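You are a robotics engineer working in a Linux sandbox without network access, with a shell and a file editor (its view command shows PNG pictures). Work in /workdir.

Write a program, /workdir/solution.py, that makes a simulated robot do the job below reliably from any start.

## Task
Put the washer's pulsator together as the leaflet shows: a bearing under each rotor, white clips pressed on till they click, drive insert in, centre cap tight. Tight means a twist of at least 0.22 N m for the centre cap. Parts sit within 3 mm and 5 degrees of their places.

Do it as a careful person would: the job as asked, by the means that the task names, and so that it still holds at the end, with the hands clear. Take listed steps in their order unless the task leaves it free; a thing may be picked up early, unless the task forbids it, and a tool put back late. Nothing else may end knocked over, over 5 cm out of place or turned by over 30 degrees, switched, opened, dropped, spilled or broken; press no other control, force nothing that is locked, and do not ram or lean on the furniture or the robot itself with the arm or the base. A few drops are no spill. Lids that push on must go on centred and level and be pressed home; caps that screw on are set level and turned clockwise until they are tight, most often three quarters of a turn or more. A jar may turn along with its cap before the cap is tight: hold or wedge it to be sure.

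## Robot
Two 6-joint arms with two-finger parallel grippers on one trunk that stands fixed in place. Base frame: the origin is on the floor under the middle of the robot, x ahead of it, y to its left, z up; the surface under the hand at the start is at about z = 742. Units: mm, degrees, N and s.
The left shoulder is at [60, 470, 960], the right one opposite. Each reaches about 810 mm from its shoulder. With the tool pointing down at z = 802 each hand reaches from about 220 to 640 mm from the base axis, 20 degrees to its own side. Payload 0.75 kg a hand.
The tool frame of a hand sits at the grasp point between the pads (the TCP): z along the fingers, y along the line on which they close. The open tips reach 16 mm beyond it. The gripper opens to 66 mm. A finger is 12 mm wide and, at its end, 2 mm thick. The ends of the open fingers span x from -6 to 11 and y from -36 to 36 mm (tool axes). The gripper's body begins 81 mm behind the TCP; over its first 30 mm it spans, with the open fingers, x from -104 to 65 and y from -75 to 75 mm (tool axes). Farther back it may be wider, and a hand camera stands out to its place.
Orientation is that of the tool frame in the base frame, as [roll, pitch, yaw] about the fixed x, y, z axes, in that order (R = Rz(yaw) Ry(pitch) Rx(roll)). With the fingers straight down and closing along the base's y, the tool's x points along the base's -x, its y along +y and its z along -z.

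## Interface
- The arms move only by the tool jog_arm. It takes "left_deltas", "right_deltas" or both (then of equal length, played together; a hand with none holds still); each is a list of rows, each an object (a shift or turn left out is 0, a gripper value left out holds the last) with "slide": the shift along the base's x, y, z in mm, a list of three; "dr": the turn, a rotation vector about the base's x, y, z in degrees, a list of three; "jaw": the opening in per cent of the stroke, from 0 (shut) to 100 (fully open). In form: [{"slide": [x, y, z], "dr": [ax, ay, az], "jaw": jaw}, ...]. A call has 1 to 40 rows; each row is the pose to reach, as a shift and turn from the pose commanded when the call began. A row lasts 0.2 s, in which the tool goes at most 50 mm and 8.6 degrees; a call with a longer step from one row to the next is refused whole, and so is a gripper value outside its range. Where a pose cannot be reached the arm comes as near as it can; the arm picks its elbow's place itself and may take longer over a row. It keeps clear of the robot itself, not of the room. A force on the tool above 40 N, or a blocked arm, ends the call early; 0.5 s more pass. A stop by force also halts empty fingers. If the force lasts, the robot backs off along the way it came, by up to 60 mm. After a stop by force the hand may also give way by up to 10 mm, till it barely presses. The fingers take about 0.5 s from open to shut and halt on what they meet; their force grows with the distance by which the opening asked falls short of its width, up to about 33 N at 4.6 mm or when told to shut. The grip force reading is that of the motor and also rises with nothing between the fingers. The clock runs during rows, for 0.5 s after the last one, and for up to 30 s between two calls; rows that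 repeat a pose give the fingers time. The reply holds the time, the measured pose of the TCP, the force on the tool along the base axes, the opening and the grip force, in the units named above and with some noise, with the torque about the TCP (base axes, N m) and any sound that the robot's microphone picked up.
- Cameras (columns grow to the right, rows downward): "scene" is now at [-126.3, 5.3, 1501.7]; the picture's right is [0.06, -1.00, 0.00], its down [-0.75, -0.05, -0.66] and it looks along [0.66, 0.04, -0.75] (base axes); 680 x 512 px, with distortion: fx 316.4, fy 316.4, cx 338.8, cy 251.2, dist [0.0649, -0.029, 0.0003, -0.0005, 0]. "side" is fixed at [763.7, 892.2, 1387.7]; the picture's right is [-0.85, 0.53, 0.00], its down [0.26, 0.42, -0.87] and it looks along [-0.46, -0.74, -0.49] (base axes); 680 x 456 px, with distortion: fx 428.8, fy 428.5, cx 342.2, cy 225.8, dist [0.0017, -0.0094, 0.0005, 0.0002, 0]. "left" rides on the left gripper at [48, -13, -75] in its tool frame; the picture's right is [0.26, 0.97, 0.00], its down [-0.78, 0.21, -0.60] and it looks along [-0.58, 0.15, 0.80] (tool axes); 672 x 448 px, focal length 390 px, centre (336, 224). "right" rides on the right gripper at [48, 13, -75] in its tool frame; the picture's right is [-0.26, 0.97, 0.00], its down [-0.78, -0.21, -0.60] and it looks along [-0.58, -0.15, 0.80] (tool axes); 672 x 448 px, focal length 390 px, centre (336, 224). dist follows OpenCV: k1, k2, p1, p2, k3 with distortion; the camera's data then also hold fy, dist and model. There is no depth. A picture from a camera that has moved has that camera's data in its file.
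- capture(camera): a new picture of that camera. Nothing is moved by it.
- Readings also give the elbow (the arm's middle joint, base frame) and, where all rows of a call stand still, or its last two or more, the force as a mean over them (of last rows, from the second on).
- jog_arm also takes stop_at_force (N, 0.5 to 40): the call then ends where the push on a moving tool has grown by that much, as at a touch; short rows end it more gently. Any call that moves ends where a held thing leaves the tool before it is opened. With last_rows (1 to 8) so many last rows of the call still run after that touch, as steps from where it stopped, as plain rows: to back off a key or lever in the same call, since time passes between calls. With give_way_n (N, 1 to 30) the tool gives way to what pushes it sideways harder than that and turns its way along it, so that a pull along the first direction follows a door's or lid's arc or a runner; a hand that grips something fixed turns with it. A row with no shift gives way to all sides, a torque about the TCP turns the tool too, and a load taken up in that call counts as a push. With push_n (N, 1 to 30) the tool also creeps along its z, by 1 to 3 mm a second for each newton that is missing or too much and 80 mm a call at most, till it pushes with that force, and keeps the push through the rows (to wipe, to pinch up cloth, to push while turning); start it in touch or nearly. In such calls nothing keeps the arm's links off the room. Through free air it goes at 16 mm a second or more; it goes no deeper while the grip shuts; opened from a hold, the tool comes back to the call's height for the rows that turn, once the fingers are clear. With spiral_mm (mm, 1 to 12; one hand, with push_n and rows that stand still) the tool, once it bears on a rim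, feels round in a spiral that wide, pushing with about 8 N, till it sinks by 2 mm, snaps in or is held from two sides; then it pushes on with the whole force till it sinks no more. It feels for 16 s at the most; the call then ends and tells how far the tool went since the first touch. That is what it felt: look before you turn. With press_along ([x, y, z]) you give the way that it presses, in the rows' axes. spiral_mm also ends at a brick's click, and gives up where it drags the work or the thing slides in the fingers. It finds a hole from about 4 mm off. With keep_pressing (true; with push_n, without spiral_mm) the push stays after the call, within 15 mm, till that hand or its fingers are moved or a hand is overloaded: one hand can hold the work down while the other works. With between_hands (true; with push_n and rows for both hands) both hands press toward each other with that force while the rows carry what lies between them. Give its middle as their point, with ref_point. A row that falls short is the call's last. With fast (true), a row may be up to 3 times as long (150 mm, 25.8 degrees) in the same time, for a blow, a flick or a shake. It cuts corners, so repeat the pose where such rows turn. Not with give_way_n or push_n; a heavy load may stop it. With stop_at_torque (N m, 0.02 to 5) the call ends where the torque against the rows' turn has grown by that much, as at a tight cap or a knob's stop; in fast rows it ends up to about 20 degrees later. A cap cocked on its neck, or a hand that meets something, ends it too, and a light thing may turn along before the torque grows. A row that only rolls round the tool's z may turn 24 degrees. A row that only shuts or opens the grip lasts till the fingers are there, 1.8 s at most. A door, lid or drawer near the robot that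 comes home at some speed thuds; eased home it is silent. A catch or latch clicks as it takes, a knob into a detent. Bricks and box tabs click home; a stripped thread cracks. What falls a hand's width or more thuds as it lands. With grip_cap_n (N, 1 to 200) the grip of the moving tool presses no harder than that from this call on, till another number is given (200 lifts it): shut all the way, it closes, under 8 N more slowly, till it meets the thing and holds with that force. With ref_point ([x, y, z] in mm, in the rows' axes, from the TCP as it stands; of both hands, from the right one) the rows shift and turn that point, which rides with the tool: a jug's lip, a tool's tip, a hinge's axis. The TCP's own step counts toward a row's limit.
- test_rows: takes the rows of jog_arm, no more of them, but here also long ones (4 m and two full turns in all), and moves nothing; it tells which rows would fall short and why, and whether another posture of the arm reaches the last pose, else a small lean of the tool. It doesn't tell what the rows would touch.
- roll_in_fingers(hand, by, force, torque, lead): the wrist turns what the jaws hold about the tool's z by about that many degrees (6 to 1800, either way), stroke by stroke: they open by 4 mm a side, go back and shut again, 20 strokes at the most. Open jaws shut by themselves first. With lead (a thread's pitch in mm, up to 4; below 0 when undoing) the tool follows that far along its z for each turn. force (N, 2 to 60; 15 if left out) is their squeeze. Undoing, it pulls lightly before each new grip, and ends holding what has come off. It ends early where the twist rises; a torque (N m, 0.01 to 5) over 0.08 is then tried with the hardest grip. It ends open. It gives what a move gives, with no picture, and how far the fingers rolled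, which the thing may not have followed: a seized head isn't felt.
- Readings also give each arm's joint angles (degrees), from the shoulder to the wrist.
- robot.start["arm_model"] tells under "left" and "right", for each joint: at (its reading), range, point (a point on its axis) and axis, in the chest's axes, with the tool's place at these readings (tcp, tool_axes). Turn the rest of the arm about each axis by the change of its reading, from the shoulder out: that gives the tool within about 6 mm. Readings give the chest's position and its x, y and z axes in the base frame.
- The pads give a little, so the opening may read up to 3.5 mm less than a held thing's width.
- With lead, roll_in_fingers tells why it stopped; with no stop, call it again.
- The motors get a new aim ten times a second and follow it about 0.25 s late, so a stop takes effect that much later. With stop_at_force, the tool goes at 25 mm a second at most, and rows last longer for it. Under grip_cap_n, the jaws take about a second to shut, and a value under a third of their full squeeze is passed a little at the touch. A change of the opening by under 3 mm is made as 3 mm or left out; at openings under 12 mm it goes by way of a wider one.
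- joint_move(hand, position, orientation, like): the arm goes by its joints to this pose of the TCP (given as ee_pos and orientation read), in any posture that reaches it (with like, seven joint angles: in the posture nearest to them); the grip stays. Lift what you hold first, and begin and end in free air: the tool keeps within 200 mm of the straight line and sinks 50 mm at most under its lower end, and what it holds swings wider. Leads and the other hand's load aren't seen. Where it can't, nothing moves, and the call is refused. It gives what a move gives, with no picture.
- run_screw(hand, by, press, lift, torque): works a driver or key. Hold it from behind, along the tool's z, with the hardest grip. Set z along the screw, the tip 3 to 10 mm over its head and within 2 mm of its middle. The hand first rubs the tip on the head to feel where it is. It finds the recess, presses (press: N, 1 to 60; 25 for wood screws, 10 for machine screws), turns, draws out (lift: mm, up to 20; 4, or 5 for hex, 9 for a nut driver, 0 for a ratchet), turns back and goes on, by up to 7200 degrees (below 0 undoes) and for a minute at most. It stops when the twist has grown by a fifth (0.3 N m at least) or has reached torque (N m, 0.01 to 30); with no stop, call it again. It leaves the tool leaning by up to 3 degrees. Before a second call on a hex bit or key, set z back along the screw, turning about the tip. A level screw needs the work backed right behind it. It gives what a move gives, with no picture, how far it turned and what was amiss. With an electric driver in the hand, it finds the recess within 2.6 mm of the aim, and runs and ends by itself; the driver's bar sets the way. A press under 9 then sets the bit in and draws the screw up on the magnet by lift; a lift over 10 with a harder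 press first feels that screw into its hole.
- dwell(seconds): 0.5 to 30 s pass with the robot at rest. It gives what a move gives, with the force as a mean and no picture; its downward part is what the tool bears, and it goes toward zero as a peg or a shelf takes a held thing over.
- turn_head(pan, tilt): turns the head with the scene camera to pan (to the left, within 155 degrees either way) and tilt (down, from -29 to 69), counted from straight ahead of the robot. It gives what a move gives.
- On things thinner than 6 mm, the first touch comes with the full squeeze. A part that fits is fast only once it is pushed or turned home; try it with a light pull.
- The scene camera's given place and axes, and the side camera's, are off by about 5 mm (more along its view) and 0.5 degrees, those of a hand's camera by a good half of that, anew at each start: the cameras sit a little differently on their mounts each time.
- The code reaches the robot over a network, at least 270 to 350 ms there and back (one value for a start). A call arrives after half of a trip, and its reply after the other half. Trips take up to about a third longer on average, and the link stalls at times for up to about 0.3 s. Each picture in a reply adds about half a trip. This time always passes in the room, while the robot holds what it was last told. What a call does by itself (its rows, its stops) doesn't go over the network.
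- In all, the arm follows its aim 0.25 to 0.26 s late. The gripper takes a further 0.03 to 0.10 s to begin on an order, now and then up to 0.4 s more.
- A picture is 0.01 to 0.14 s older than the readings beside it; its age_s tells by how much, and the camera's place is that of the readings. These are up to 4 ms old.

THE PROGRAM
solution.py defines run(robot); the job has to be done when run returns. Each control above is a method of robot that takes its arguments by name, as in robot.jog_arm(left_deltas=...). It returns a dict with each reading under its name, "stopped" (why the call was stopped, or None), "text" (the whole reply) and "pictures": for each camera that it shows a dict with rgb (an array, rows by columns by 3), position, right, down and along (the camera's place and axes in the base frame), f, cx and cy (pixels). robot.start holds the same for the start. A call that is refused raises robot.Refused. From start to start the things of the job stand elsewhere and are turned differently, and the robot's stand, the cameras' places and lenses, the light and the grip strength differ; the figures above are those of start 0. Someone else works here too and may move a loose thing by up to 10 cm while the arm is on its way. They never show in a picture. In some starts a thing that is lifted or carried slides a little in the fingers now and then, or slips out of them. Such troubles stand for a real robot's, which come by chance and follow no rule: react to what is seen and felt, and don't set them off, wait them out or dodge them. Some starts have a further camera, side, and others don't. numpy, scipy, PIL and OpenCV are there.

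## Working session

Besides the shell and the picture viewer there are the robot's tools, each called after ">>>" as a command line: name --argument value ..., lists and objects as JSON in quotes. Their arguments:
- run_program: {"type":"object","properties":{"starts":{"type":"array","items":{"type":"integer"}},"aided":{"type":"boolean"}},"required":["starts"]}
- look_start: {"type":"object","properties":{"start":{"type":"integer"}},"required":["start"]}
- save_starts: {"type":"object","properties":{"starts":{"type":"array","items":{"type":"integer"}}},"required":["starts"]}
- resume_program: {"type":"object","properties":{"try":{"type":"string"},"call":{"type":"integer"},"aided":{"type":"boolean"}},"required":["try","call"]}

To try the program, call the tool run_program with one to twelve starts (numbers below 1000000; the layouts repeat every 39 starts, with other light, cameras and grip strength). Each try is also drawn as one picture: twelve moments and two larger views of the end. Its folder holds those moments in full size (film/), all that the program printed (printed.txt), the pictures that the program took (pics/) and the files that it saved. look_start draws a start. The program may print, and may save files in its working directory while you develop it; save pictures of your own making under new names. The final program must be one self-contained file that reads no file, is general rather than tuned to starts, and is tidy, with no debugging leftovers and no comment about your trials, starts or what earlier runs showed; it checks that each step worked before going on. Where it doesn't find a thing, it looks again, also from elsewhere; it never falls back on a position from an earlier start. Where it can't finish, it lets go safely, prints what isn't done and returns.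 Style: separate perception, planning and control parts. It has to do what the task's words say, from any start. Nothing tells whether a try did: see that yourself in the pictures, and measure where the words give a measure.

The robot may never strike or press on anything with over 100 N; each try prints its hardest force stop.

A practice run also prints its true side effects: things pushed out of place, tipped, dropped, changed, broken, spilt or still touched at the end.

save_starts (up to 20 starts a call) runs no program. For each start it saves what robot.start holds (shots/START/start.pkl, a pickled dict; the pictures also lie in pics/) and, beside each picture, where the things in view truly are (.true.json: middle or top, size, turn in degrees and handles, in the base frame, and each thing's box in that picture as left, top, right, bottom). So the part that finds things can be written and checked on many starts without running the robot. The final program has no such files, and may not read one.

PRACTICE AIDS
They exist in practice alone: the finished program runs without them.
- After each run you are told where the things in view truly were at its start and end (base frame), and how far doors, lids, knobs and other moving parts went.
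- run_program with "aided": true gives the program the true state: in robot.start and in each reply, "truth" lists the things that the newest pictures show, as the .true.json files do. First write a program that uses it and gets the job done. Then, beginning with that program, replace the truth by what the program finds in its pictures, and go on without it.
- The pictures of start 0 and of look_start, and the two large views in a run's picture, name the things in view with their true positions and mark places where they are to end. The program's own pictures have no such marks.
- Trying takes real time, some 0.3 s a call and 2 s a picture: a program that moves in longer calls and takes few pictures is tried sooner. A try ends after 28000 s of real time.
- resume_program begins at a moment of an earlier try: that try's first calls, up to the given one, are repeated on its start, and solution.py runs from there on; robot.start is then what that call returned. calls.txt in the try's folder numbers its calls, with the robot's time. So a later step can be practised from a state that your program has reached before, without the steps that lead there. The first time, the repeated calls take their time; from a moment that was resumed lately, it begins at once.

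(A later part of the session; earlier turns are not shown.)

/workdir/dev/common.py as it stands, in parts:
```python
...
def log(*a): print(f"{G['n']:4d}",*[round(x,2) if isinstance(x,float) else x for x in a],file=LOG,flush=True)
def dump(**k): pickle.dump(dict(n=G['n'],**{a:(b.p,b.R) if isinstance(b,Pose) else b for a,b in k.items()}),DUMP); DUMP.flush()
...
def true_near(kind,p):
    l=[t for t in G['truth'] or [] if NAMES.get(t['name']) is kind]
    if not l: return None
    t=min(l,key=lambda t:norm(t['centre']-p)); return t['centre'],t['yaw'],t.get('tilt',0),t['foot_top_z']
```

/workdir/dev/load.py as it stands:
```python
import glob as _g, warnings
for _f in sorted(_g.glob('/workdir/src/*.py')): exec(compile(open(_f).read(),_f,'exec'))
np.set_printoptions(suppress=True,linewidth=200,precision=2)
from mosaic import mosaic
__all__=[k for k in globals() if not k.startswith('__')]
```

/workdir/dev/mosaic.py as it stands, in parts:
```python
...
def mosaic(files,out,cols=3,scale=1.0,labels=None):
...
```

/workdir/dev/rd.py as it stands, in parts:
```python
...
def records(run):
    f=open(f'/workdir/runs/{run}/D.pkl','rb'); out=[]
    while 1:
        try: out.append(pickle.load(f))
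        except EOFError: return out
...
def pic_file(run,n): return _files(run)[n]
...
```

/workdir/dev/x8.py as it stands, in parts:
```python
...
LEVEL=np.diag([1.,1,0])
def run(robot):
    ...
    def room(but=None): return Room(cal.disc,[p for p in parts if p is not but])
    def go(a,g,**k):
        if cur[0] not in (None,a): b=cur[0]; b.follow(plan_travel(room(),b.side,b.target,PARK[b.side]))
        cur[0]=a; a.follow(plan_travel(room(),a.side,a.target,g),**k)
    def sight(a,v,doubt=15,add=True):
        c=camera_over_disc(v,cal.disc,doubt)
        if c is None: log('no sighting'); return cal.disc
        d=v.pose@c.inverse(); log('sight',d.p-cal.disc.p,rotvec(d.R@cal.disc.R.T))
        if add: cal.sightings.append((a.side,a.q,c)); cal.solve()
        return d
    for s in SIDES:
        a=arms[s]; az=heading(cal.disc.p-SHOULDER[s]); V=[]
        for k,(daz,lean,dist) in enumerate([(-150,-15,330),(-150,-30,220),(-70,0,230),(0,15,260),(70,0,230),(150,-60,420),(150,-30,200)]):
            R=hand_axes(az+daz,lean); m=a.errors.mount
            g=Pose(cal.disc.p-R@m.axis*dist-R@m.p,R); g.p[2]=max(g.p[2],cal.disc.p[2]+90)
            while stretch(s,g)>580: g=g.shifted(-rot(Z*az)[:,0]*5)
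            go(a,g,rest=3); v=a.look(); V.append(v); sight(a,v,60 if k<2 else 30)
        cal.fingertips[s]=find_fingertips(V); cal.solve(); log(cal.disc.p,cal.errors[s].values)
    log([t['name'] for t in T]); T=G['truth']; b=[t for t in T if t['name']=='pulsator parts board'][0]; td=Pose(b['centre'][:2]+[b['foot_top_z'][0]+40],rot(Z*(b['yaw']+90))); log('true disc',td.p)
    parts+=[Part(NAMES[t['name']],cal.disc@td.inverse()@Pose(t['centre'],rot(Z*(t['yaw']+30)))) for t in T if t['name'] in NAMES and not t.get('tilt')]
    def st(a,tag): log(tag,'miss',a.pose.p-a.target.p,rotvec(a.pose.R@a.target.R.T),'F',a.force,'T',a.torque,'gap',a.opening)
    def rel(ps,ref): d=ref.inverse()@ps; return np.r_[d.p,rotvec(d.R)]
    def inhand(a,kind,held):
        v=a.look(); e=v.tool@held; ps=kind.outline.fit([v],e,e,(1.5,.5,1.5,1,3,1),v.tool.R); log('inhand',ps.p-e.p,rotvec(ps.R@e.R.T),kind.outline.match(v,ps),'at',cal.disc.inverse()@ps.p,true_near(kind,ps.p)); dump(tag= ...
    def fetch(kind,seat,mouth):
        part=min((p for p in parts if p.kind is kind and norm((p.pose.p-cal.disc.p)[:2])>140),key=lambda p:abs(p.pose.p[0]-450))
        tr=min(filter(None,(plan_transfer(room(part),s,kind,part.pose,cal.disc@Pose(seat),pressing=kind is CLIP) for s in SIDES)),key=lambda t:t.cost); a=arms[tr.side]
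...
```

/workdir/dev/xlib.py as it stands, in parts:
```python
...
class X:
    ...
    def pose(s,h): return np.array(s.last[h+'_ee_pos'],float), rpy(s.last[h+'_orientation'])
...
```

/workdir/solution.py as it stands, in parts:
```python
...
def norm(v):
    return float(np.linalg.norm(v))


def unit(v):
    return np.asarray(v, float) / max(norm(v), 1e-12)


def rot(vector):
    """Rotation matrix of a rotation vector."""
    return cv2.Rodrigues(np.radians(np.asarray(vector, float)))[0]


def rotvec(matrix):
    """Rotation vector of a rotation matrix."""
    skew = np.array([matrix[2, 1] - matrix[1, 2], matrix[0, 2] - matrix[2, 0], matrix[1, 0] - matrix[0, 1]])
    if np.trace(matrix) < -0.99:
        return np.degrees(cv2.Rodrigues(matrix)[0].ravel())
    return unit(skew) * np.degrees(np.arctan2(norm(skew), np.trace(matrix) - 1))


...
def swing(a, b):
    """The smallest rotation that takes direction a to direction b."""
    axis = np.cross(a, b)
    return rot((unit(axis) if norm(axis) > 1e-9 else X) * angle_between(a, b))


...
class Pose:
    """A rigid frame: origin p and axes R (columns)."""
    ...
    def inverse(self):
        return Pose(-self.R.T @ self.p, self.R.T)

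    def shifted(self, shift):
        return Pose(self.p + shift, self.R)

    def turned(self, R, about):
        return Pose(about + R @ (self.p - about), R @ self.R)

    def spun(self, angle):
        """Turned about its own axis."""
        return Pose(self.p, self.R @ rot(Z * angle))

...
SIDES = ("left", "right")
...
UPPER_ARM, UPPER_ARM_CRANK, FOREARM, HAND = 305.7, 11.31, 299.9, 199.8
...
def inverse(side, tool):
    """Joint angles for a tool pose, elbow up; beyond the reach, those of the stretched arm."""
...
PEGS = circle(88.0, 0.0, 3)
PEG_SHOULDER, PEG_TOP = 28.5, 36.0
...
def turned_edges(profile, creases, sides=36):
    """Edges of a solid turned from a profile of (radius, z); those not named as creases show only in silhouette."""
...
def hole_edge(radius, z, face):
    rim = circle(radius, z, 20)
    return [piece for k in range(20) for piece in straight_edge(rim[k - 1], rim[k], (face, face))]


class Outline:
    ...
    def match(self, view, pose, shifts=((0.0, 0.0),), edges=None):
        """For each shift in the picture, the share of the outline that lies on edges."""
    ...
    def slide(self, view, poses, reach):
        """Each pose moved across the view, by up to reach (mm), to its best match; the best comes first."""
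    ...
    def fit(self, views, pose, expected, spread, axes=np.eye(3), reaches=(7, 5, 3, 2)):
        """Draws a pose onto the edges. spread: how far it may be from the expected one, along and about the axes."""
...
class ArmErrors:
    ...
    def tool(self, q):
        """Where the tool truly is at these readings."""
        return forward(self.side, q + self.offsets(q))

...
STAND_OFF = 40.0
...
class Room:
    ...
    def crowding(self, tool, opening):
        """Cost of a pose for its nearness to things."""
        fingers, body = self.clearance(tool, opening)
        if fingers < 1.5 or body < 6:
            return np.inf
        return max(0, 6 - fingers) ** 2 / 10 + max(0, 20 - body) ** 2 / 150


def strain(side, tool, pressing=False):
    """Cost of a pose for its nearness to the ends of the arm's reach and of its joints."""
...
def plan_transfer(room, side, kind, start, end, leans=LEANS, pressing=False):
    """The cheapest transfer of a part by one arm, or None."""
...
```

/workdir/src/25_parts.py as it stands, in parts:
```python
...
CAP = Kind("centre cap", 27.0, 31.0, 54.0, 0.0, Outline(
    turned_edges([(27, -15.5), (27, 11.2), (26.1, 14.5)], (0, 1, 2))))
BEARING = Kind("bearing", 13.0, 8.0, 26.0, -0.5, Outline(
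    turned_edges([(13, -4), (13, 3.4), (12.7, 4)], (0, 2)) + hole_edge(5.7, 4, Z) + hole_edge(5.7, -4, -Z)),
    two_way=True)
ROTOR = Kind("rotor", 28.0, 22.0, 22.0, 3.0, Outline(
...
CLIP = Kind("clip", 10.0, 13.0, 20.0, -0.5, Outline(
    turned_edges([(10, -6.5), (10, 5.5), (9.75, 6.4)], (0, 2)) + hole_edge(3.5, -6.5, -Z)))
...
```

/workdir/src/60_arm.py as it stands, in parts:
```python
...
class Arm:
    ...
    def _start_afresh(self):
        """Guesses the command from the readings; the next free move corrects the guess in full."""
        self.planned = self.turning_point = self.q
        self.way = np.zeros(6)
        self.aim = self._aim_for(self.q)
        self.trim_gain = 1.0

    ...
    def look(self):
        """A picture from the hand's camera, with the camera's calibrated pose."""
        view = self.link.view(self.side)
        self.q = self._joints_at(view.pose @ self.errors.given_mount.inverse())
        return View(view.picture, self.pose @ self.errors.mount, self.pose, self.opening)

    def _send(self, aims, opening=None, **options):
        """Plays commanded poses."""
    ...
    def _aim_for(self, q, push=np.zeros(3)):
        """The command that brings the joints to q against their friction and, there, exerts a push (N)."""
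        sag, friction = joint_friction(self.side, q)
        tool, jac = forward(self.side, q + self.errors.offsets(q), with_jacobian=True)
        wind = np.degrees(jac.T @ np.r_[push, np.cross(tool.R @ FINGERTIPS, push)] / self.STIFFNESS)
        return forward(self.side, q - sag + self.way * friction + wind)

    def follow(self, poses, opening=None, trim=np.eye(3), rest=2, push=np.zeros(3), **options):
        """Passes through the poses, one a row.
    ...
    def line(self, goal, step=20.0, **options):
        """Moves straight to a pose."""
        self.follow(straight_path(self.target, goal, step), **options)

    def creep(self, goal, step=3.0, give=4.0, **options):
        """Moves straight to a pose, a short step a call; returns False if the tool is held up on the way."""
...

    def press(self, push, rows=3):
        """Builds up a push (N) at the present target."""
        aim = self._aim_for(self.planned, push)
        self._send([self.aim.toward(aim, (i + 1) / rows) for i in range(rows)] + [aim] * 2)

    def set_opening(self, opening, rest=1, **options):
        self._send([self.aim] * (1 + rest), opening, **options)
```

View /workdir/tmp/a.png

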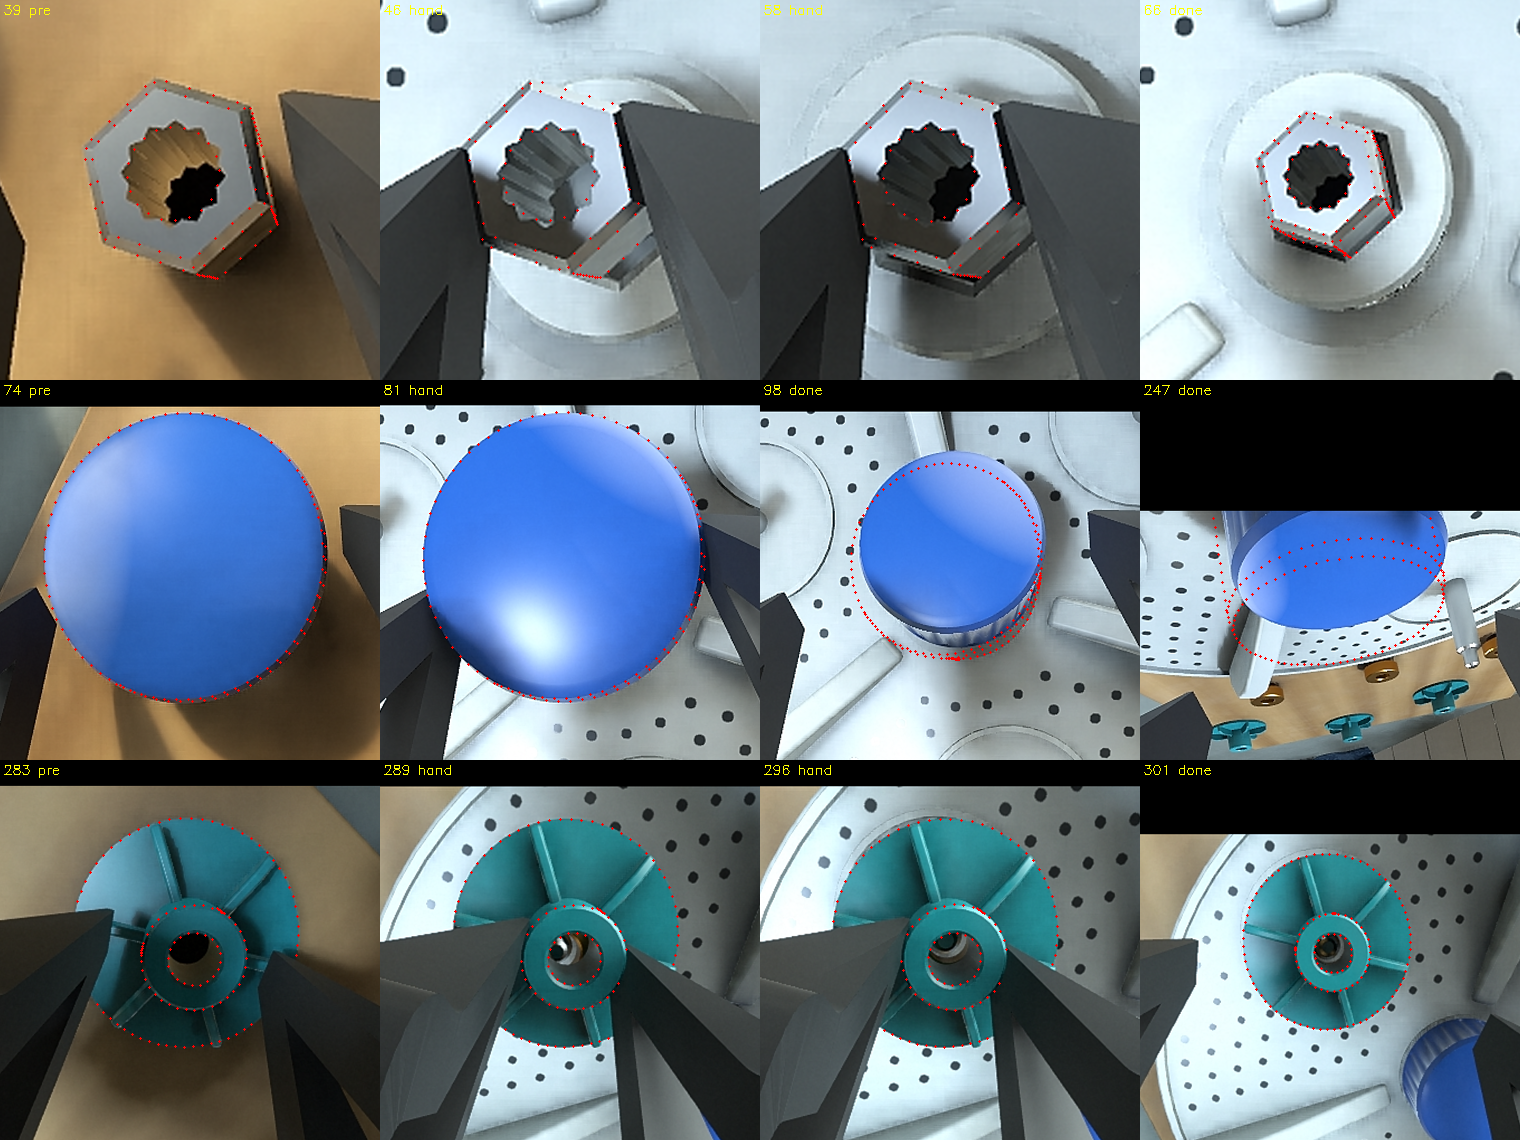

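```bash
cd /workdir && python - <<'E'
s=open('src/25_parts.py').read()
s=s.replace("""    turned_edges([(13, -4), (13, 3.4), (12.7, 4)], (0, 2)) + hole_edge(5.7, 4, Z) + hole_edge(5.7, -4, -Z)),
    two_way=True)""","""    turned_edges([(12.2, -4), (13, -3.2), (13, 3.2), (12.2, 4)], (0, 3)) + hole_edge(6.3, 4, Z) + hole_edge(5.5, 3.2, Z)
    + hole_edge(6.3, -4, -Z) + hole_edge(5.5, -3.2, -Z)), two_way=True)""")
open('src/25_parts.py','w').write(s)
s=open('src/60_arm.py').read()
s=s.replace("""    def press(self, push, rows=3):""","""    def relax(self):
        \"\"\"Takes all strain off the arm where it stands.\"\"\"
        self.planned = self.turning_point = self.q
        self.way = np.zeros(6)
        self._send([self._aim_for(self.q)] * 2)

    def press(self, push, rows=3):""")
open('src/60_arm.py','w').write(s)
x=open('dev/x8.py').read()
head=x[:x.index("    def inhand(")]
head=head.replace("log('sight',d.p-cal.disc.p,rotvec(d.R@cal.disc.R.T))","add or log('sight',d.p-cal.disc.p,rotvec(d.R@cal.disc.R.T))").replace("log([t['name'] for t in T]); ","")
open('dev/xhead.py','w').write(head)
E
cat > dev/x9.py <<'E'
    rng=np.random.default_rng(1)
    def inhand(a,kind,held):
        v=a.look(); e=v.tool@held; ps=kind.outline.fit([v],e,e,(1.5,1.5,.15,.1,.1,.5),e.R); p2=kind.outline.fit([v],ps,ps,(1.5,1.5,1.5,1,3,1),v.tool.R)
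        log('inhand',ps.p-e.p,kind.outline.match(v,ps),'free',p2.p-ps.p,rotvec(p2.R@ps.R.T),kind.outline.match(v,p2),true_near(kind,ps.p)); dump(tag='fit',kind=kind.name,pose=ps,what='hand'); return v,v.tool.inverse()@ps
    def pick(kind,seat):
        part=min((p for p in parts if p.kind is kind and norm((p.pose.p-cal.disc.p)[:2])>140),key=lambda p:abs(p.pose.p[0]-450))
        tr=min(filter(None,(plan_transfer(room(part),s,kind,part.pose,cal.disc@Pose(seat),pressing=kind is CLIP) for s in SIDES)),key=lambda t:t.cost); a=arms[tr.side]
        lean=round(np.degrees(np.arcsin(tr.grip.R[2,0]))); log('=====',kind.name,tr.side,tr.cost,'lean',-lean)
        g=part.pose@tr.grip; go(a,g.shifted(-g.axis*STAND_OFF),opening=66,rest=3); v=a.look()
        e=part.pose; ps=kind.outline.fit([v],kind.outline.slide(v,[e],12)[0],e,(30,30,.5,.1,.1,5 if kind.six_sided else .01))
        if kind.outline.match(v,ps)[0]<.55: log('gone',kind.outline.match(v,ps)); parts.remove(part); return pick(kind,seat)
        g=ps@tr.grip; a.line(g.shifted(-g.axis*10),step=10,opening=kind.grip_width+14); a.creep(g,step=3.5); v=a.look()
        e=ps; ps=kind.outline.fit([v],e,e,(3,3,.5,.1,.1,5 if kind.six_sided else .01)); dump(tag='fit',kind=kind.name,pose=ps,what='pre')
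        a.set_opening(0,rest=2); held=a.pose.inverse()@ps; held.p[1]=0
        a.line(a.target.shifted(Z*25),step=6); v,held=inhand(a,kind,held); parts.remove(part)
        return a,held,-lean,cal.disc.inverse()@tr.end
    def trials(kind):
        a,held,lean,end=pick(kind,PEGS[1]+Z*kind.height/2)
        for peg in PEGS:
            seat=cal.disc@Pose(peg+Z*(20+kind.height/2)); o=[(strain(a.side,seat.spun(x)@held.inverse())+room().crowding(seat.spun(x)@held.inverse(),kind.grip_width),x) for x in range(0,360,10)]
            if min(o)[0]==np.inf: continue
            end=Pose(peg+Z*(PEG_SHOULDER+kind.height/2)).spun(min(o)[1])
            go(a,cal.disc@end.shifted(Z*22)@held.inverse()); v,held=inhand(a,kind,held); d=sight(a,v,add=False); log('peg',peg,'q',a.q)
            at=lambda h,off=np.zeros(3):(d@end.shifted(Z*h)@held.inverse()).shifted(off)
            err=lambda:a.pose@held@(-Z*kind.height/2)-d@end@(-Z*kind.height/2)
            def down(h0,off=np.zeros(3),step=3.):
                for h in np.arange(h0,-4.6,-step): a.follow([at(h,off)],trim=np.eye(3) if h>2 else LEVEL if h>-1 else None)
            def wrist(e,gain=1.):
                t=a.target; w=t.p-t.axis*HAND; f=t@held@(-Z*kind.height/2); m=-gain*e*[1,1,0]; m=m-Z*(m@(f-w))/(f-w)[2]
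                return t.turned(swing(f-w,f+m-w),w)
            for h in (19,16,13,10): a.follow([at(h)])
            for method in ['spiral','peck','wrist','sweep']*2:
                a.line(at(7),step=3); off=rot(Z*rng.uniform(0,360))@X*1.7; down(4.5,off); out=[err()]; n=G['n']
                if err()[2]<-2.2: log('in at once',off,err()); continue
                for k in range(6):
                    if method=='spiral':
                        try: a._send([a.aim]*2,push_n=3,spiral_mm=3,press_along=[0,0,-1])
                        except Trouble as e: log(e)
                        a._start_afresh(); out.append(err()); break
                    if method=='peck': a.line(at(9),step=3); down(6,step=2.5)
                    if method=='wrist':
                        a.line(at(7),step=3); a.follow([at(4.5)]); a.follow([at(2.5)]); w=[err()]
                        for j in range(4):
                            if norm(err()[:2])<.3: break
                            a.follow([wrist(err(),.8)],trim=None); w.append(err())
                        log('   align',*w); a.line(a.target.shifted(-Z*(err()[2]+3.5)),step=1.5,trim=None)
                    if method=='sweep':
                        e=err()*[1,1,0]; g=a.pose.shifted(-Z*1.5-unit(e)*(norm(e)+.3)); a.turning_point=a.q
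                        a.follow([g],trim=None,rest=0,push=-Z*2); a.press(-Z*2-unit(e)*(1+.3*k),rows=4)
                    out.append(err())
                    if err()[2]<-1.8: break
                log(method,G['n']-n,*out)
            a.line(at(22),step=3); v,held=inhand(a,kind,held); sight(a,v,add=False)
        go(a,Pose(cal.disc@np.array([-10,300.,0]),a.target.R)); a.set_opening(66)
    def cap():
        a,held,lean,end=pick(CAP,Z*20); held0=held; go(a,cal.disc@end.shifted(Z*25)@held.inverse()); v,held=inhand(a,CAP,held); d=sight(a,v,add=False)
        c=d@Pose(Z*15.5,end.R); foot=lambda:d.inverse()@(a.pose@held@(-Z*15.5))
        ok=np.array([strain(a.side,c.spun(x)@held.inverse())<np.inf and room().crowding(c.spun(x)@held.inverse(),66)<np.inf for x in range(0,360,5)]*2); best=(0,)
        for i in range(72):
            n=0
            while n<25 and ok[i+n]: n+=1
            best=max(best,(n,i*5,(n-1)*5))
        _,lo,span=best; log('stroke',lo,span); tool=lambda x,h:c.shifted(Z*h).spun(x)@held.inverse()
        go(a,tool(lo+span,27))
        for k in range(5):
            for h in np.arange(24,2,-3): a.follow([tool(lo+span,h)],trim=np.eye(3) if h>14 else None)
            log('cap down',foot())
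            if foot()[2]<9.5: break
        tot=0; done=False; h=foot()[2]-2
        while tot<1600 and not done:
            a.set_opening(0,rest=2); out=[]
            if tot<780: a.follow([tool(x,h) for x in np.arange(lo+span-5,lo-.1,-5)],trim=None); tot+=span
            else:
                x=lo+span; step=10
                while x>lo and not done:
                    a.follow([tool(x-step/2,h),tool(x-step,h)],trim=None); tot+=step; x-=step; out.append(a.torque[2])
                    if a.torque[2]>.22: step=2.5; a.look(); st(a,f'turn {tot}'); log(true_near(CAP,c.p),[t['yaw'] for t in G['truth'] if 'disc' in t['name']])
                    done=a.torque[2]>1.6
            v=a.look(); log(tot,np.array(out),foot(),true_near(CAP,c.p)); h=foot()[2]-.5; sight(a,v,add=False)
            a.relax(); a.set_opening(66,rest=2)
            if not done: a.follow([tool(x,h) for x in np.arange(lo,lo+span+.1,5)])
        a.line(a.target.shifted(Z*50))
    for f in (lambda:trials(BEARING),cap):
        try: f()
        except Trouble as e:
            log('TROUBLE',e); a=cur[0]; a.set_opening(66); a.line(a.pose.shifted(Z*60))
E
cat src/*.py dev/common.py dev/xhead.py dev/x9.py > solution.py
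```

```text
(no output)
```

>>> run_program --starts '[4,11]' --aided true

```text
start 4: the program ran to its end; ended at 1122 s after 742 calls; force stops 0; side effects: none; picture: runs/015_start4/film.png
truly, at the start (base frame, mm): rotor bearing middle [440.0, 233.0, 762.0], turned -102.0 degrees; small rotor middle [683.0, 390.0, 765.0], turned -37.0 degrees; rotor bearing middle [528.0, 214.0, 762.0], turned -102.0 degrees; small rotor middle [552.0, 327.0, 765.0], turned -85.0 degrees; rotor bearing middle [616.0, 196.0, 762.0], turned -102.0 degrees; small rotor middle [635.0, 297.0, 765.0], turned 36.0 degrees; drive insert middle [264.0, -210.0, 756.0], turned -151.0 degrees; rotor clip middle [366.0, -229.0, 761.0], turned -142.0 degrees; rotor clip middle [400.0, -175.0, 761.0], turned -155.0 degrees; rotor clip middle [548.0, -272.0, 761.0], turned 113.0 degrees; centre cap middle [459.0, -205.0, 770.0], turned 134.0 degrees; pulsator disc middle [494.0, 2.0, 787.0], turned -102.0 degrees; pulsator parts board middle [494.0, 2.0, 755.0], turned -102.0 degrees
truly, at the end (base frame, mm): rotor bearing middle [465.0, 99.0, 814.0], turned 29.0 degrees; small rotor middle [681.0, 403.0, 765.0], turned -37.0 degrees; rotor bearing middle [526.0, 227.0, 762.0], turned -102.0 degrees; small rotor middle [550.0, 340.0, 765.0], turned -85.0 degrees; rotor bearing middle [614.0, 209.0, 762.0], turned -102.0 degrees; small rotor middle [633.0, 310.0, 765.0], turned 36.0 degrees; drive insert middle [264.0, -210.0, 756.0], turned -151.0 degrees; rotor clip middle [363.0, -216.0, 761.0], turned -142.0 degrees; rotor clip middle [397.0, -162.0, 761.0], turned -155.0 degrees; rotor clip middle [545.0, -259.0, 761.0], turned 113.0 degrees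; centre cap middle [491.0, 15.0, 797.0], turned -119.0 degrees; pulsator disc middle [491.0, 15.0, 787.0], turned -104.0 degrees; pulsator parts board middle [491.0, 15.0, 755.0], turned -102.0 degrees; pulsator leaflet middle [789.0, -64.0, 875.0], turned -101.0 degrees

start 11: the program ran to its end; ended at 1411 s after 738 calls; force stops 0; side effects: none; picture: runs/015_start11/film.png
truly, at the start (base frame, mm): rotor bearing middle [358.0, 274.0, 758.0], turned -86.0 degrees; small rotor middle [385.0, 386.0, 761.0], turned -101.0 degrees; rotor bearing middle [448.0, 280.0, 758.0], turned -86.0 degrees; small rotor middle [480.0, 442.0, 761.0], turned -91.0 degrees; rotor bearing middle [538.0, 286.0, 758.0], turned -86.0 degrees; small rotor middle [590.0, 385.0, 761.0], turned 55.0 degrees; drive insert middle [526.0, -297.0, 764.0], turned -72.0 degrees; rotor clip middle [556.0, -181.0, 757.0], turned 84.0 degrees; rotor clip middle [564.0, -95.0, 757.0], turned -9.0 degrees; rotor clip middle [310.0, -147.0, 745.0], turned 59.0 degrees; centre cap middle [610.0, -287.0, 766.0], turned 65.0 degrees; pulsator disc middle [473.0, 66.0, 783.0], turned -86.0 degrees; pulsator parts board middle [473.0, 66.0, 751.0], turned -86.0 degrees
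truly, at the end (base frame, mm): rotor bearing middle [357.0, 276.0, 758.0], turned -86.0 degrees; small rotor middle [383.0, 388.0, 761.0], turned -101.0 degrees; rotor bearing middle [447.0, 363.0, 754.0], turned 113.0 degrees; small rotor middle [479.0, 444.0, 761.0], turned -91.0 degrees; rotor bearing middle [536.0, 288.0, 758.0], turned -86.0 degrees; small rotor middle [589.0, 387.0, 761.0], turned 55.0 degrees; drive insert middle [524.0, -295.0, 764.0], turned -72.0 degrees; rotor clip middle [554.0, -179.0, 757.0], turned 84.0 degrees; rotor clip middle [562.0, -93.0, 757.0], turned -9.0 degrees; rotor clip middle [310.0, -147.0, 745.0], turned 59.0 degrees; centre cap middle [507.0, 147.0, 773.0], turned 132.0 degrees; pulsator parts board middle [471.0, 68.0, 751.0], turned -86.0 degrees; pulsator disc middle [431.0, -84.0, 782.0], turned -146.0 degrees; pulsator leaflet middle [773.0, 81.0, 871.0], turned -93.0 degrees
```

```bash
cd /workdir && cat runs/015_start11/log.txt | cut -c1-260 | tr -s ' '
```

```text
 17 [465.57 60.06 776.04] [-0.13 0.02 0.06 -1.76 0.6 1.58 0.1 -0.24 -4.38 0.73 1.17 -0.4 0.31 0. ]
 32 [474.21 68.55 776.04] [ 1.12 0.27 -0.09 -2.13 -1.61 2.02 -0.26 -0.03 -4.76 0.26 4.29 -0.07 -0.33 0.02]
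 32 true disc [473. 66. 778.]
 32 ===== bearing left 0.0 lean -10
 43 inhand [-0.35 0.44 0.05] [0.8] free [-0.01 -0.01 0.18] [-1.62 -1.25 -0. ] [0.8] ([448.0, 281.0, 783.0], -86.0, 0, [779.0, 787.0])
 45 inhand [0.07 0. 0.01] [0.85] free [-0.03 -0.02 0.06] [0.05 0.39 0. ] [0.85] ([424.0, 139.0, 830.0], -26.0, 0, [826.0, 835.0])
 45 sight [-0.45 -0.15 0.02] [-0.09 0.04 -0.03]
 45 peg [-44. 76.21 0. ] q [-39.77 40.65 70.34 -5.47 75.88 -42.34]
 55 !! ['the left tool went since the first touch: [-1.2, 0.2, -3.0]']
 55 spiral 1 [-0.52 -0.57 1.23] [-1.82 -0.36 -1.99]
 96 peck 36 [-0.21 0.66 -1.97] [-0.98 0.86 -1.53] [-1.28 0.62 -0.49] [-0.53 0.46 1. ] [ 0.17 -0.26 3.26] [-0.27 0.71 1.62] [-0.54 0.53 2.06]
 108 align [0.19 0.31 6.17] [0.1 0.3 5.77] [0.08 0.43 4.88] [-0.02 0.53 4.78] [-0.31 0.63 3.36]
 116 align [0.07 0.41 4.46] [-0.03 0.41 4.16] [-0.23 0.31 3.96] [-0.23 0.31 3.96] [-0.13 0.32 3.86]
 124 align [-0.33 0.51 3.25] [-0.33 0.51 3.25] [-0.33 0.51 3.25] [-0.33 0.51 3.25] [-0.53 -0.06 3.08]
 129 align [ 0.41 -0.01 5.94] [ 0.12 -0.12 5.44]
 137 align [0.36 0.33 5.46] [-0.08 0.76 3.07] [-0.38 0.76 1.87] [-0.38 0.76 1.87] [-0.2 -0.26 1.47]
 145 align [-0.22 0.23 4.35] [-0.54 0.65 2.25] [-0.85 0.64 1.75] [-1.21 0.77 -0.12] [-1.11 0.77 -0.12]
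 146 wrist 45 [0.65 1.24 1.23] [-0.79 0.71 -0.44] [ 0.3 -0.14 -0.84] [ 0.21 -0.17 0.16] [-0.49 0.44 -0.81] [ 0.1 -0.33 -0.35] [-0. 0.12 -0.26]
 163 sweep 12 [ 0.72 0.03 -0.21] [-1.18 -0.28 -0.91] [ 1.02 0.11 -0.82] [ 0.03 -0.07 -0.97] [-0.01 0.07 -1.02] [-0.18 -0.62 -1.14] [ 1.36 1.76 -1.16]
 169 !! ['the left tool went since the first touch: [-1.2, -3.3, -1.1]']
 169 spiral 1 [-0.9 1.29 -1.02] [-2.22 -1.81 -1.84]
 210 peck 36 [-1.37 0.89 -1.52] [0.27 0.89 2.66] [0.15 0.96 2.25] [0.26 0.91 2.3 ] [-0.35 1.04 0.26] [0.55 0.17 1.16] [0.27 0.28 0.54]
 222 align [-0.64 0.03 5.16] [-1.11 0.48 2.8 ] [-0.6 0.56 2.69] [-0.47 0.27 2.78] [0.73 0.03 2.32]
 230 align [-1.27 0.35 2.79] [-0.73 0.57 2.66] [-0.86 0.69 2.36] [-0.29 0.07 1.35] [-0.29 0.07 1.35]
 238 align [-0.45 0.49 2.88] [-0.45 0.49 2.88] [-0.14 0.4 0.77] [-0.14 0.3 0.77] [-0.04 0.3 0.77]
 246 align [-0.13 1.2 0.79] [-0.61 1. 0.65] [-0.74 0.75 0.58] [-0.74 0.65 0.58] [-0.15 -0.12 0.46]
 254 align [-1.28 1.84 1.92] [ 0.72 -0.32 1.64] [-0.62 0.29 2.22] [ 0.16 -0.4 1.77] [-0.05 -0.2 1.78]
 262 align [-0.45 0.01 2.27] [-0.65 0.05 1.47] [-0.65 0.05 1.47] [0.51 0.61 0.7 ] [ 0.75 -0.05 0.69]
 263 wrist 48 [ 0.31 -0.04 -0.58] [ 1.08 -0.6 1.3 ] [ 0.53 -0.32 0.34] [ 0.4 -0.15 0.66] [ 0.06 -0.54 0.36] [ 0.39 -0.84 1.07] [ 0.68 -0.56 -0.11]
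 280 sweep 12 [-0.99 -0.01 -0.96] [ 0.42 -0.36 -0.65] [ 0.15 -0.16 -0.64] [ 0.08 -0.14 -1.33] [ 0.01 -0.05 -1.31] [-0.02 -0.07 -1.46] [ 0.19 0.61 -1.41]
 282 inhand [0.34 0.04 0.01] [0.74] free [-0.26 -0.15 0.84] [ 0.48 -2.81 0.01] [0.77] ([423.0, 138.0, 823.0], -27.0, 4, [817.0, 828.0])
 282 sight [-1.65 0.27 8.48] [3.32 1.44 0.04]
 284 inhand [-0.01 0.04 0. ] [0.65] free [-0.27 0.07 -0.83] [-3.03 -4.86 -0. ] [0.79] ([434.0, -12.0, 836.0], 113.0, 7, [830.0, 843.0])
 284 no sighting
 284 peg [-44. -76.21 0. ] q [-54.38 52.65 46.2 5.32 71.09 160.36]
 294 !! ['the left tool went since the first touch: [0.4, 0.0, -6.4]', 'stopped in row 2 (left hand): it sank and bears again, or is held from two sides; the commanded pose is now the measured one']
 294 the left arm stopped: stopped in row 2 (left hand): it sank and bears again, or is held from two sides; the commanded pose is now the measured one
 294 spiral 1 [-1.66 -0.97 -2.16] [ -0.54 -1.18 -15.96]
 299 in at once [1.67 0.29 0. ] [ 0.94 2.79 -6.42]
 304 in at once [ 0.04 -1.7 0. ] [ 0.27 -1.64 -5.2 ]
 309 in at once [-1.65 -0.4 0. ] [-0.98 -1.11 -2.97]
 314 in at once [-0.82 1.49 0. ] [-0.2 0.7 -3.63]
 319 in at once [ 0.41 -1.65 0. ] [ 0.52 -2.37 -2.54]
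 324 in at once [-0.56 1.61 0. ] [-0.28 2.07 -4.35]
 329 in at once [-1.63 0.49 0. ] [-1.98 0.3 -4.24]
 331 inhand [-0.19 0.16 -0.02] [0.78] free [-0.09 -0.01 -0.36] [ 0.13 -0.06 -0.01] [0.79] ([433.0, -12.0, 829.0], 113.0, 1, [825.0, 833.0])
 331 no sighting
 334 ===== centre cap right 0.44 lean -35
 345 inhand [ 0.8 -0.46 -0.15] [0.91] free [ 0. 0.04 -0.03] [ 0.6 0.19 -0.11] [0.9] ([610.0, -285.0, 791.0], 64.0, 0, [776.0, 807.0])
 348 inhand [ 0.14 -0.02 -0.04] [0.89] free [ 0.03 -0.3 0.44] [-1.83 0.35 0.08] [0.91] ([474.0, 67.0, 824.0], 174.0, 0, [808.0, 840.0])
 348 no sighting
 348 stroke 355 30
 357 cap down [-0.31 0.06 3. ]
 360 30 [] [1.25 0.33 4.93] ([474.0, 67.0, 798.0], 169.0, 1, [782.0, 814.0])
 360 no sighting
 366 60 [] [ 2.52 -0.39 7.72] ([507.0, 147.0, 773.0], 132.0, 158, [744.0, 802.0])
 366 no sighting
 372 90 [] [1.66 0.71 8.78] ([507.0, 147.0, 773.0], 132.0, 158, [744.0, 802.0])
 372 no sighting
 378 120 [] [ 1.11 0.38 10.13] ([507.0, 147.0, 773.0], 132.0, 158, [744.0, 802.0])
 378 no sighting
 384 150 [] [ 1.11 0.55 11.65] ([507.0, 147.0, 773.0], 132.0, 158, [744.0, 802.0])
 384 no sighting
 390 180 [] [ 1.73 0.78 13. ] ([507.0, 147.0, 773.0], 132.0, 158, [744.0, 802.0])
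 390 no sighting
 396 210 [] [ 1.29 0.64 14.85] ([507.0, 147.0, 773.0], 132.0, 158, [744.0, 802.0])
 396 no sighting
 402 240 [] [ 1.16 1.66 17.59] ([507.0, 147.0, 773.0], 132.0, 158, [744.0, 802.0])
 402 no sighting
 408 270 [] [ 1.1 0.97 19.35] ([507.0, 147.0, 773.0], 132.0, 158, [744.0, 802.0])
 408 no sighting
 414 300 [] [ 1.07 0.85 21.26] ([507.0, 147.0, 773.0], 132.0, 158, [744.0, 802.0])
 414 no sighting
 420 330 [] [ 0.72 0.56 23.7 ] ([507.0, 147.0, 773.0], 132.0, 158, [744.0, 802.0])
 420 no sighting
 426 360 [] [ 1.68 0.73 26.11] ([507.0, 147.0, 773.0], 132.0, 158, [744.0, 802.0])
 426 no sighting
 432 390 [] [ 1.34 0.9 29.54] ([507.0, 147.0, 773.0], 132.0, 158, [744.0, 802.0])
 432 no sighting
 438 420 [] [ 1.69 1.39 32.49] ([507.0, 147.0, 773.0], 132.0, 158, [744.0, 802.0])
 438 no sighting
 444 450 [] [ 1.18 1.06 35. ] ([507.0, 147.0, 773.0], 132.0, 158, [744.0, 802.0])
 444 no sighting
 450 480 [] [ 1.62 0.37 37.67] ([507.0, 147.0, 773.0], 132.0, 158, [744.0, 802.0])
 450 no sighting
 456 510 [] [ 1.25 0.6 40.51] ([507.0, 147.0, 773.0], 132.0, 158, [744.0, 802.0])
 456 no sighting
 462 540 [] [ 1.55 0.14 42.15] ([507.0, 147.0, 773.0], 132.0, 158, [744.0, 802.0])
 462 no sighting
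 468 570 [] [ 0.89 0.54 45.17] ([507.0, 147.0, 773.0], 132.0, 158, [744.0, 802.0])
 468 no sighting
 474 600 [] [ 0.56 1.37 47.71] ([507.0, 147.0, 773.0], 132.0, 158, [744.0, 802.0])
 474 no sighting
 480 630 [] [ 0.68 0.95 50.59] ([507.0, 147.0, 773.0], 132.0, 158, [744.0, 802.0])
 480 no sighting
 486 660 [] [ 0.61 1.25 53.99] ([507.0, 147.0, 773.0], 132.0, 158, [744.0, 802.0])
 486 no sighting
 492 690 [] [ 0.78 0.76 56.91] ([507.0, 147.0, 773.0], 132.0, 158, [744.0, 802.0])
 492 no sighting
 498 720 [] [ 0.67 0.65 59.41] ([507.0, 147.0, 773.0], 132.0, 158, [744.0, 802.0])
 498 no sighting
 504 750 [] [ 0.59 0.95 61.09] ([507.0, 147.0, 773.0], 132.0, 158, [744.0, 802.0])
 504 no sighting
 510 780 [] [ 0.78 0.83 63.74] ([507.0, 147.0, 773.0], 132.0, 158, [744.0, 802.0])
 510 no sighting
 518 810 [ 0.04 0.09 -0.01] [ 0.77 0.98 67.13] ([507.0, 147.0, 773.0], 132.0, 158, [744.0, 802.0])
 518 no sighting
 526 840 [-0.06 0.04 0.03] [ 1.85 0.72 70.13] ([507.0, 147.0, 773.0], 132.0, 158, [744.0, 802.0])
 526 no sighting
 534 870 [0.08 0.03 0.02] [ 1.29 0.84 73.49] ([507.0, 147.0, 773.0], 132.0, 158, [744.0, 802.0])
 534 no sighting
 542 900 [0.05 0.07 0. ] [ 1.36 0.57 76.05] ([507.0, 147.0, 773.0], 132.0, 158, [744.0, 802.0])
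 542 no sighting
 550 930 [0.06 0.03 0.03] [ 0.95 0.63 79.36] ([507.0, 147.0, 773.0], 132.0, 158, [744.0, 802.0])
 550 no sighting
 558 960 [0.05 0.03 0.02] [ 1.27 0.8 81.74] ([507.0, 147.0, 773.0], 132.0, 158, [744.0, 802.0])
 558 no sighting
 566 990 [0.08 0.05 0.06] [ 1.42 0.34 85.13] ([507.0, 147.0, 773.0], 132.0, 158, [744.0, 802.0])
 566 no sighting
 574 1020 [0.1 0.06 0.02] [ 0.96 1.4 88.69] ([507.0, 147.0, 773.0], 132.0, 158, [744.0, 802.0])
 574 no sighting
 582 1050 [0.05 0.06 0.02] [ 0.87 0.65 91.85] ([507.0, 147.0, 773.0], 132.0, 158, [744.0, 802.0])
 582 no sighting
 590 1080 [0.06 0.04 0.05] [ 1.47 0.72 94.79] ([507.0, 147.0, 773.0], 132.0, 158, [744.0, 802.0])
 590 no sighting
 598 1110 [0.13 0.01 0. ] [ 0.86 0.61 97.66] ([507.0, 147.0, 773.0], 132.0, 158, [744.0, 802.0])
 598 no sighting
 606 1140 [0.06 0.05 0.04] [ 0.84 1.09 100.65] ([507.0, 147.0, 773.0], 132.0, 158, [744.0, 802.0])
 606 no sighting
 614 1170 [0.03 0.04 0.02] [ 1.31 1.37 103.45] ([507.0, 147.0, 773.0], 132.0, 158, [744.0, 802.0])
 614 no sighting
 622 1200 [0.03 0.02 0.02] [ 1.59 1.14 105.74] ([507.0, 147.0, 773.0], 132.0, 158, [744.0, 802.0])
 622 no sighting
 630 1230 [ 0.03 -0.02 0.02] [ 1.75 0.95 108.63] ([507.0, 147.0, 773.0], 132.0, 158, [744.0, 802.0])
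 630 no sighting
 638 1260 [0.1 0.07 0.01] [ 1.45 1.27 111.12] ([507.0, 147.0, 773.0], 132.0, 158, [744.0, 802.0])
 638 no sighting
 646 1290 [0.07 0.05 0.05] [ 1.47 1.08 114.5 ] ([507.0, 147.0, 773.0], 132.0, 158, [744.0, 802.0])
 646 no sighting
 654 1320 [0.06 0.03 0.03] [ 1.31 1.75 117.75] ([507.0, 147.0, 773.0], 132.0, 158, [744.0, 802.0])
 654 no sighting
 662 1350 [0.03 0.07 0.02] [ 1.46 1.22 120.35] ([507.0, 147.0, 773.0], 132.0, 158, [744.0, 802.0])
 662 no sighting
 670 1380 [0.02 0.06 0.04] [ 1.15 1.21 122.49] ([507.0, 147.0, 773.0], 132.0, 158, [744.0, 802.0])
 670 no sighting
 678 1410 [0.07 0.01 0. ] [ 0.95 0.98 124.05] ([507.0, 147.0, 773.0], 132.0, 158, [744.0, 802.0])
 678 no sighting
 686 1440 [ 0.07 0.05 -0.01] [ 0.87 0.52 126.39] ([507.0, 147.0, 773.0], 132.0, 158, [744.0, 802.0])
 686 no sighting
 694 1470 [0.02 0.04 0.05] [ 0.46 1.37 128.77] ([507.0, 147.0, 773.0], 132.0, 158, [744.0, 802.0])
 694 no sighting
 702 1500 [0.07 0.06 0. ] [ -0.22 1.01 132.54] ([507.0, 147.0, 773.0], 132.0, 158, [744.0, 802.0])
 702 no sighting
 710 1530 [ 0.08 0.04 -0.04] [ 1.1 0.49 135.67] ([507.0, 147.0, 773.0], 132.0, 158, [744.0, 802.0])
 710 no sighting
 718 1560 [0.05 0.03 0.02] [ 0.38 0.97 138.69] ([507.0, 147.0, 773.0], 132.0, 158, [744.0, 802.0])
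 718 no sighting
 726 1590 [0. 0.05 0.02] [ 0.72 1.54 141.5 ] ([507.0, 147.0, 773.0], 132.0, 158, [744.0, 802.0])
 726 no sighting
 734 1620 [0.08 0.02 0. ] [ 0.67 0.26 144.67] ([507.0, 147.0, 773.0], 132.0, 158, [744.0, 802.0])
 734 no sighting
```

```bash
cd /workdir; grep -v align runs/015_start4/log.txt | tr -s ' ' | cut -c1-200 | awk 'NR<=34'; echo ...; grep -A200 "centre cap" runs/015_start4/log.txt | tr -s ' ' | grep -v sight | cut -c1-170 | awk 'NR<=9 || NR>=26' | head -50
```

```text
 17 [495.18 4.83 780.2 ] [ 0.22 0.06 -0.17 0.31 0.55 1.36 -0.15 0.34 -0.68 -1.28 1.39 0.11 -0.3 0.03]
 32 [496.85 7.68 780.54] [-0.07 -0.51 0.33 2.27 -2.34 4.19 0.43 -0.18 -1.47 -1.38 2.07 0.13 -0.17 0.04]
 32 true disc [494. 2. 782.]
 32 ===== bearing left 0.0 lean -10
 43 inhand [-0.03 0.24 0.05] [0.76] free [-0.14 0.1 0.66] [-0.84 -0.35 -0. ] [0.77] ([441.0, 232.0, 787.0], -102.0, 0, [783.0, 791.0])
 45 inhand [0.05 0. 0.05] [0.86] free [ 0. -0.23 0.81] [ 0.68 -0.27 -0.01] [0.88] ([466.0, 86.0, 835.0], 28.0, 0, [831.0, 839.0])
 45 sight [ 0.23 -0.39 -0.08] [ 0.05 -0.29 -0. ]
 45 peg [-44. 76.21 0. ] q [-39.24 47.33 57.17 -10.61 74.03 -96.12]
 55 !! ['the left tool went since the first touch: [2.4, -0.3, -1.1]']
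 55 spiral 1 [-1.07 -1.62 -0.06] [ 1.08 -1.74 -1.02]
 60 in at once [ 1.62 -0.52 0. ] [ 0.83 -1.59 -2.63]
 65 in at once [1.05 1.34 0. ] [-1.5 0.2 -2.23]
 72 sweep 2 [ 0.24 0.02 -1.73] [-0.56 0.24 -2.11]
 78 !! ['the left tool went since the first touch: [-1.0, -2.3, -1.3]']
 78 spiral 1 [-1.32 0.13 -1.84] [-2.17 -1.76 -3.27]
 83 in at once [-1.51 0.79 0. ] [-1.94 0.69 -2.54]
 88 in at once [ 0.8 -1.5 0. ] [-0.54 1.3 -2.44]
 101 sweep 8 [-2.08 1.8 -2.02] [ 0.25 1.69 -1.71] [-0.1 1.22 -1.71] [ 0.26 1.48 -1.74] [-0.1 1.13 -2.03]
 103 inhand [ 0.34 -0.06 0.01] [0.46] free [-0.09 -0.27 3.82] [ 7.42 -3.97 -0.21] [0.81] ([465.0, 87.0, 816.0], 28.0, 13, [808.0, 824.0])
 103 no sighting
 104 !! ['stops so far: 1', 'stopped in row 5 (left hand): the arm was blocked; the commanded pose is now the measured one']
 104 TROUBLE the left arm stopped: stopped in row 5 (left hand): the arm was blocked; the commanded pose is now the measured one
 105 !! ['stops so far: 1']
 106 !! ['stops so far: 1']
 106 ===== centre cap right 0.18 lean -25
 107 !! ['stops so far: 1']
 108 !! ['stops so far: 1']
 110 !! ['stops so far: 1']
 111 !! ['stops so far: 1']
 112 !! ['stops so far: 1']
 113 !! ['stops so far: 1']
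 115 !! ['stops so far: 1']
 116 !! ['stops so far: 1']
 117 inhand [ 1.64 -0.23 0.11] [0.92] free [ 0.35 -0.28 0.31] [-0.96 -2.93 -0.08] [0.93] ([458.0, -194.0, 798.0], 134.0, 1, [781.0, 814.0])
...
 106 ===== centre cap right 0.18 lean -25
 107 !! ['stops so far: 1']
 108 !! ['stops so far: 1']
 110 !! ['stops so far: 1']
 111 !! ['stops so far: 1']
 112 !! ['stops so far: 1']
 113 !! ['stops so far: 1']
 115 !! ['stops so far: 1']
 116 !! ['stops so far: 1']
 131 !! ['stops so far: 1']
 132 !! ['stops so far: 1']
 133 !! ['stops so far: 1']
 134 !! ['stops so far: 1']
 135 !! ['stops so far: 1']
 136 !! ['stops so far: 1']
 137 !! ['stops so far: 1']
 137 cap down [0.24 2.42 7.93]
 138 !! ['stops so far: 1']
 139 !! ['stops so far: 1']
 140 35 [] [-0.27 1.29 7.5 ] ([491.0, 13.0, 805.0], -152.0, 0, [789.0, 820.0])
 141 !! ['stops so far: 1']
 142 !! ['stops so far: 1']
 143 !! ['stops so far: 1']
 144 !! ['stops so far: 1']
 145 !! ['stops so far: 1']
 146 70 [] [-0.54 0.91 8.92] ([491.0, 13.0, 804.0], 173.0, 0, [789.0, 820.0])
 147 !! ['stops so far: 1']
 148 !! ['stops so far: 1']
 149 !! ['stops so far: 1']
 150 !! ['stops so far: 1']
 151 !! ['stops so far: 1']
 152 105 [] [-0.91 0.01 9.36] ([490.0, 12.0, 804.0], 137.0, 0, [789.0, 820.0])
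 153 !! ['stops so far: 1']
 154 !! ['stops so far: 1']
 155 !! ['stops so far: 1']
 156 !! ['stops so far: 1']
 157 !! ['stops so far: 1']
 158 140 [] [-1.26 0.29 8.77] ([490.0, 12.0, 804.0], 102.0, 0, [788.0, 819.0])
 159 !! ['stops so far: 1']
 160 !! ['stops so far: 1']
 161 !! ['stops so far: 1']
 162 !! ['stops so far: 1']
 163 !! ['stops so far: 1']
 164 175 [] [-1.06 0.16 9.11] ([491.0, 13.0, 804.0], 69.0, 0, [788.0, 819.0])
 165 !! ['stops so far: 1']
 166 !! ['stops so far: 1']
 167 !! ['stops so far: 1']
 168 !! ['stops so far: 1']
 169 !! ['stops so far: 1']
 170 210 [] [-1.22 -0.93 8.11] ([491.0, 13.0, 803.0], 34.0, 0, [788.0, 819.0])
```

```bash
cd /workdir/dev && python - <<'E'
from rd import *
fs=[pic_file('015_start11',n) for n in (45,282,284,331)]
R=records('015_start4'); ns=[d['n'] for d in R if d['tag']=='look' and d['n']>42]; print(ns[:8])
fs+=[pic_file('015_start4',n) for n in ns[1:3]]
mosaic(fs,'/workdir/tmp/a.png',3,.7)
E
```

```text
[43, 45, 103, 109, 114, 117, 119, 140]
```

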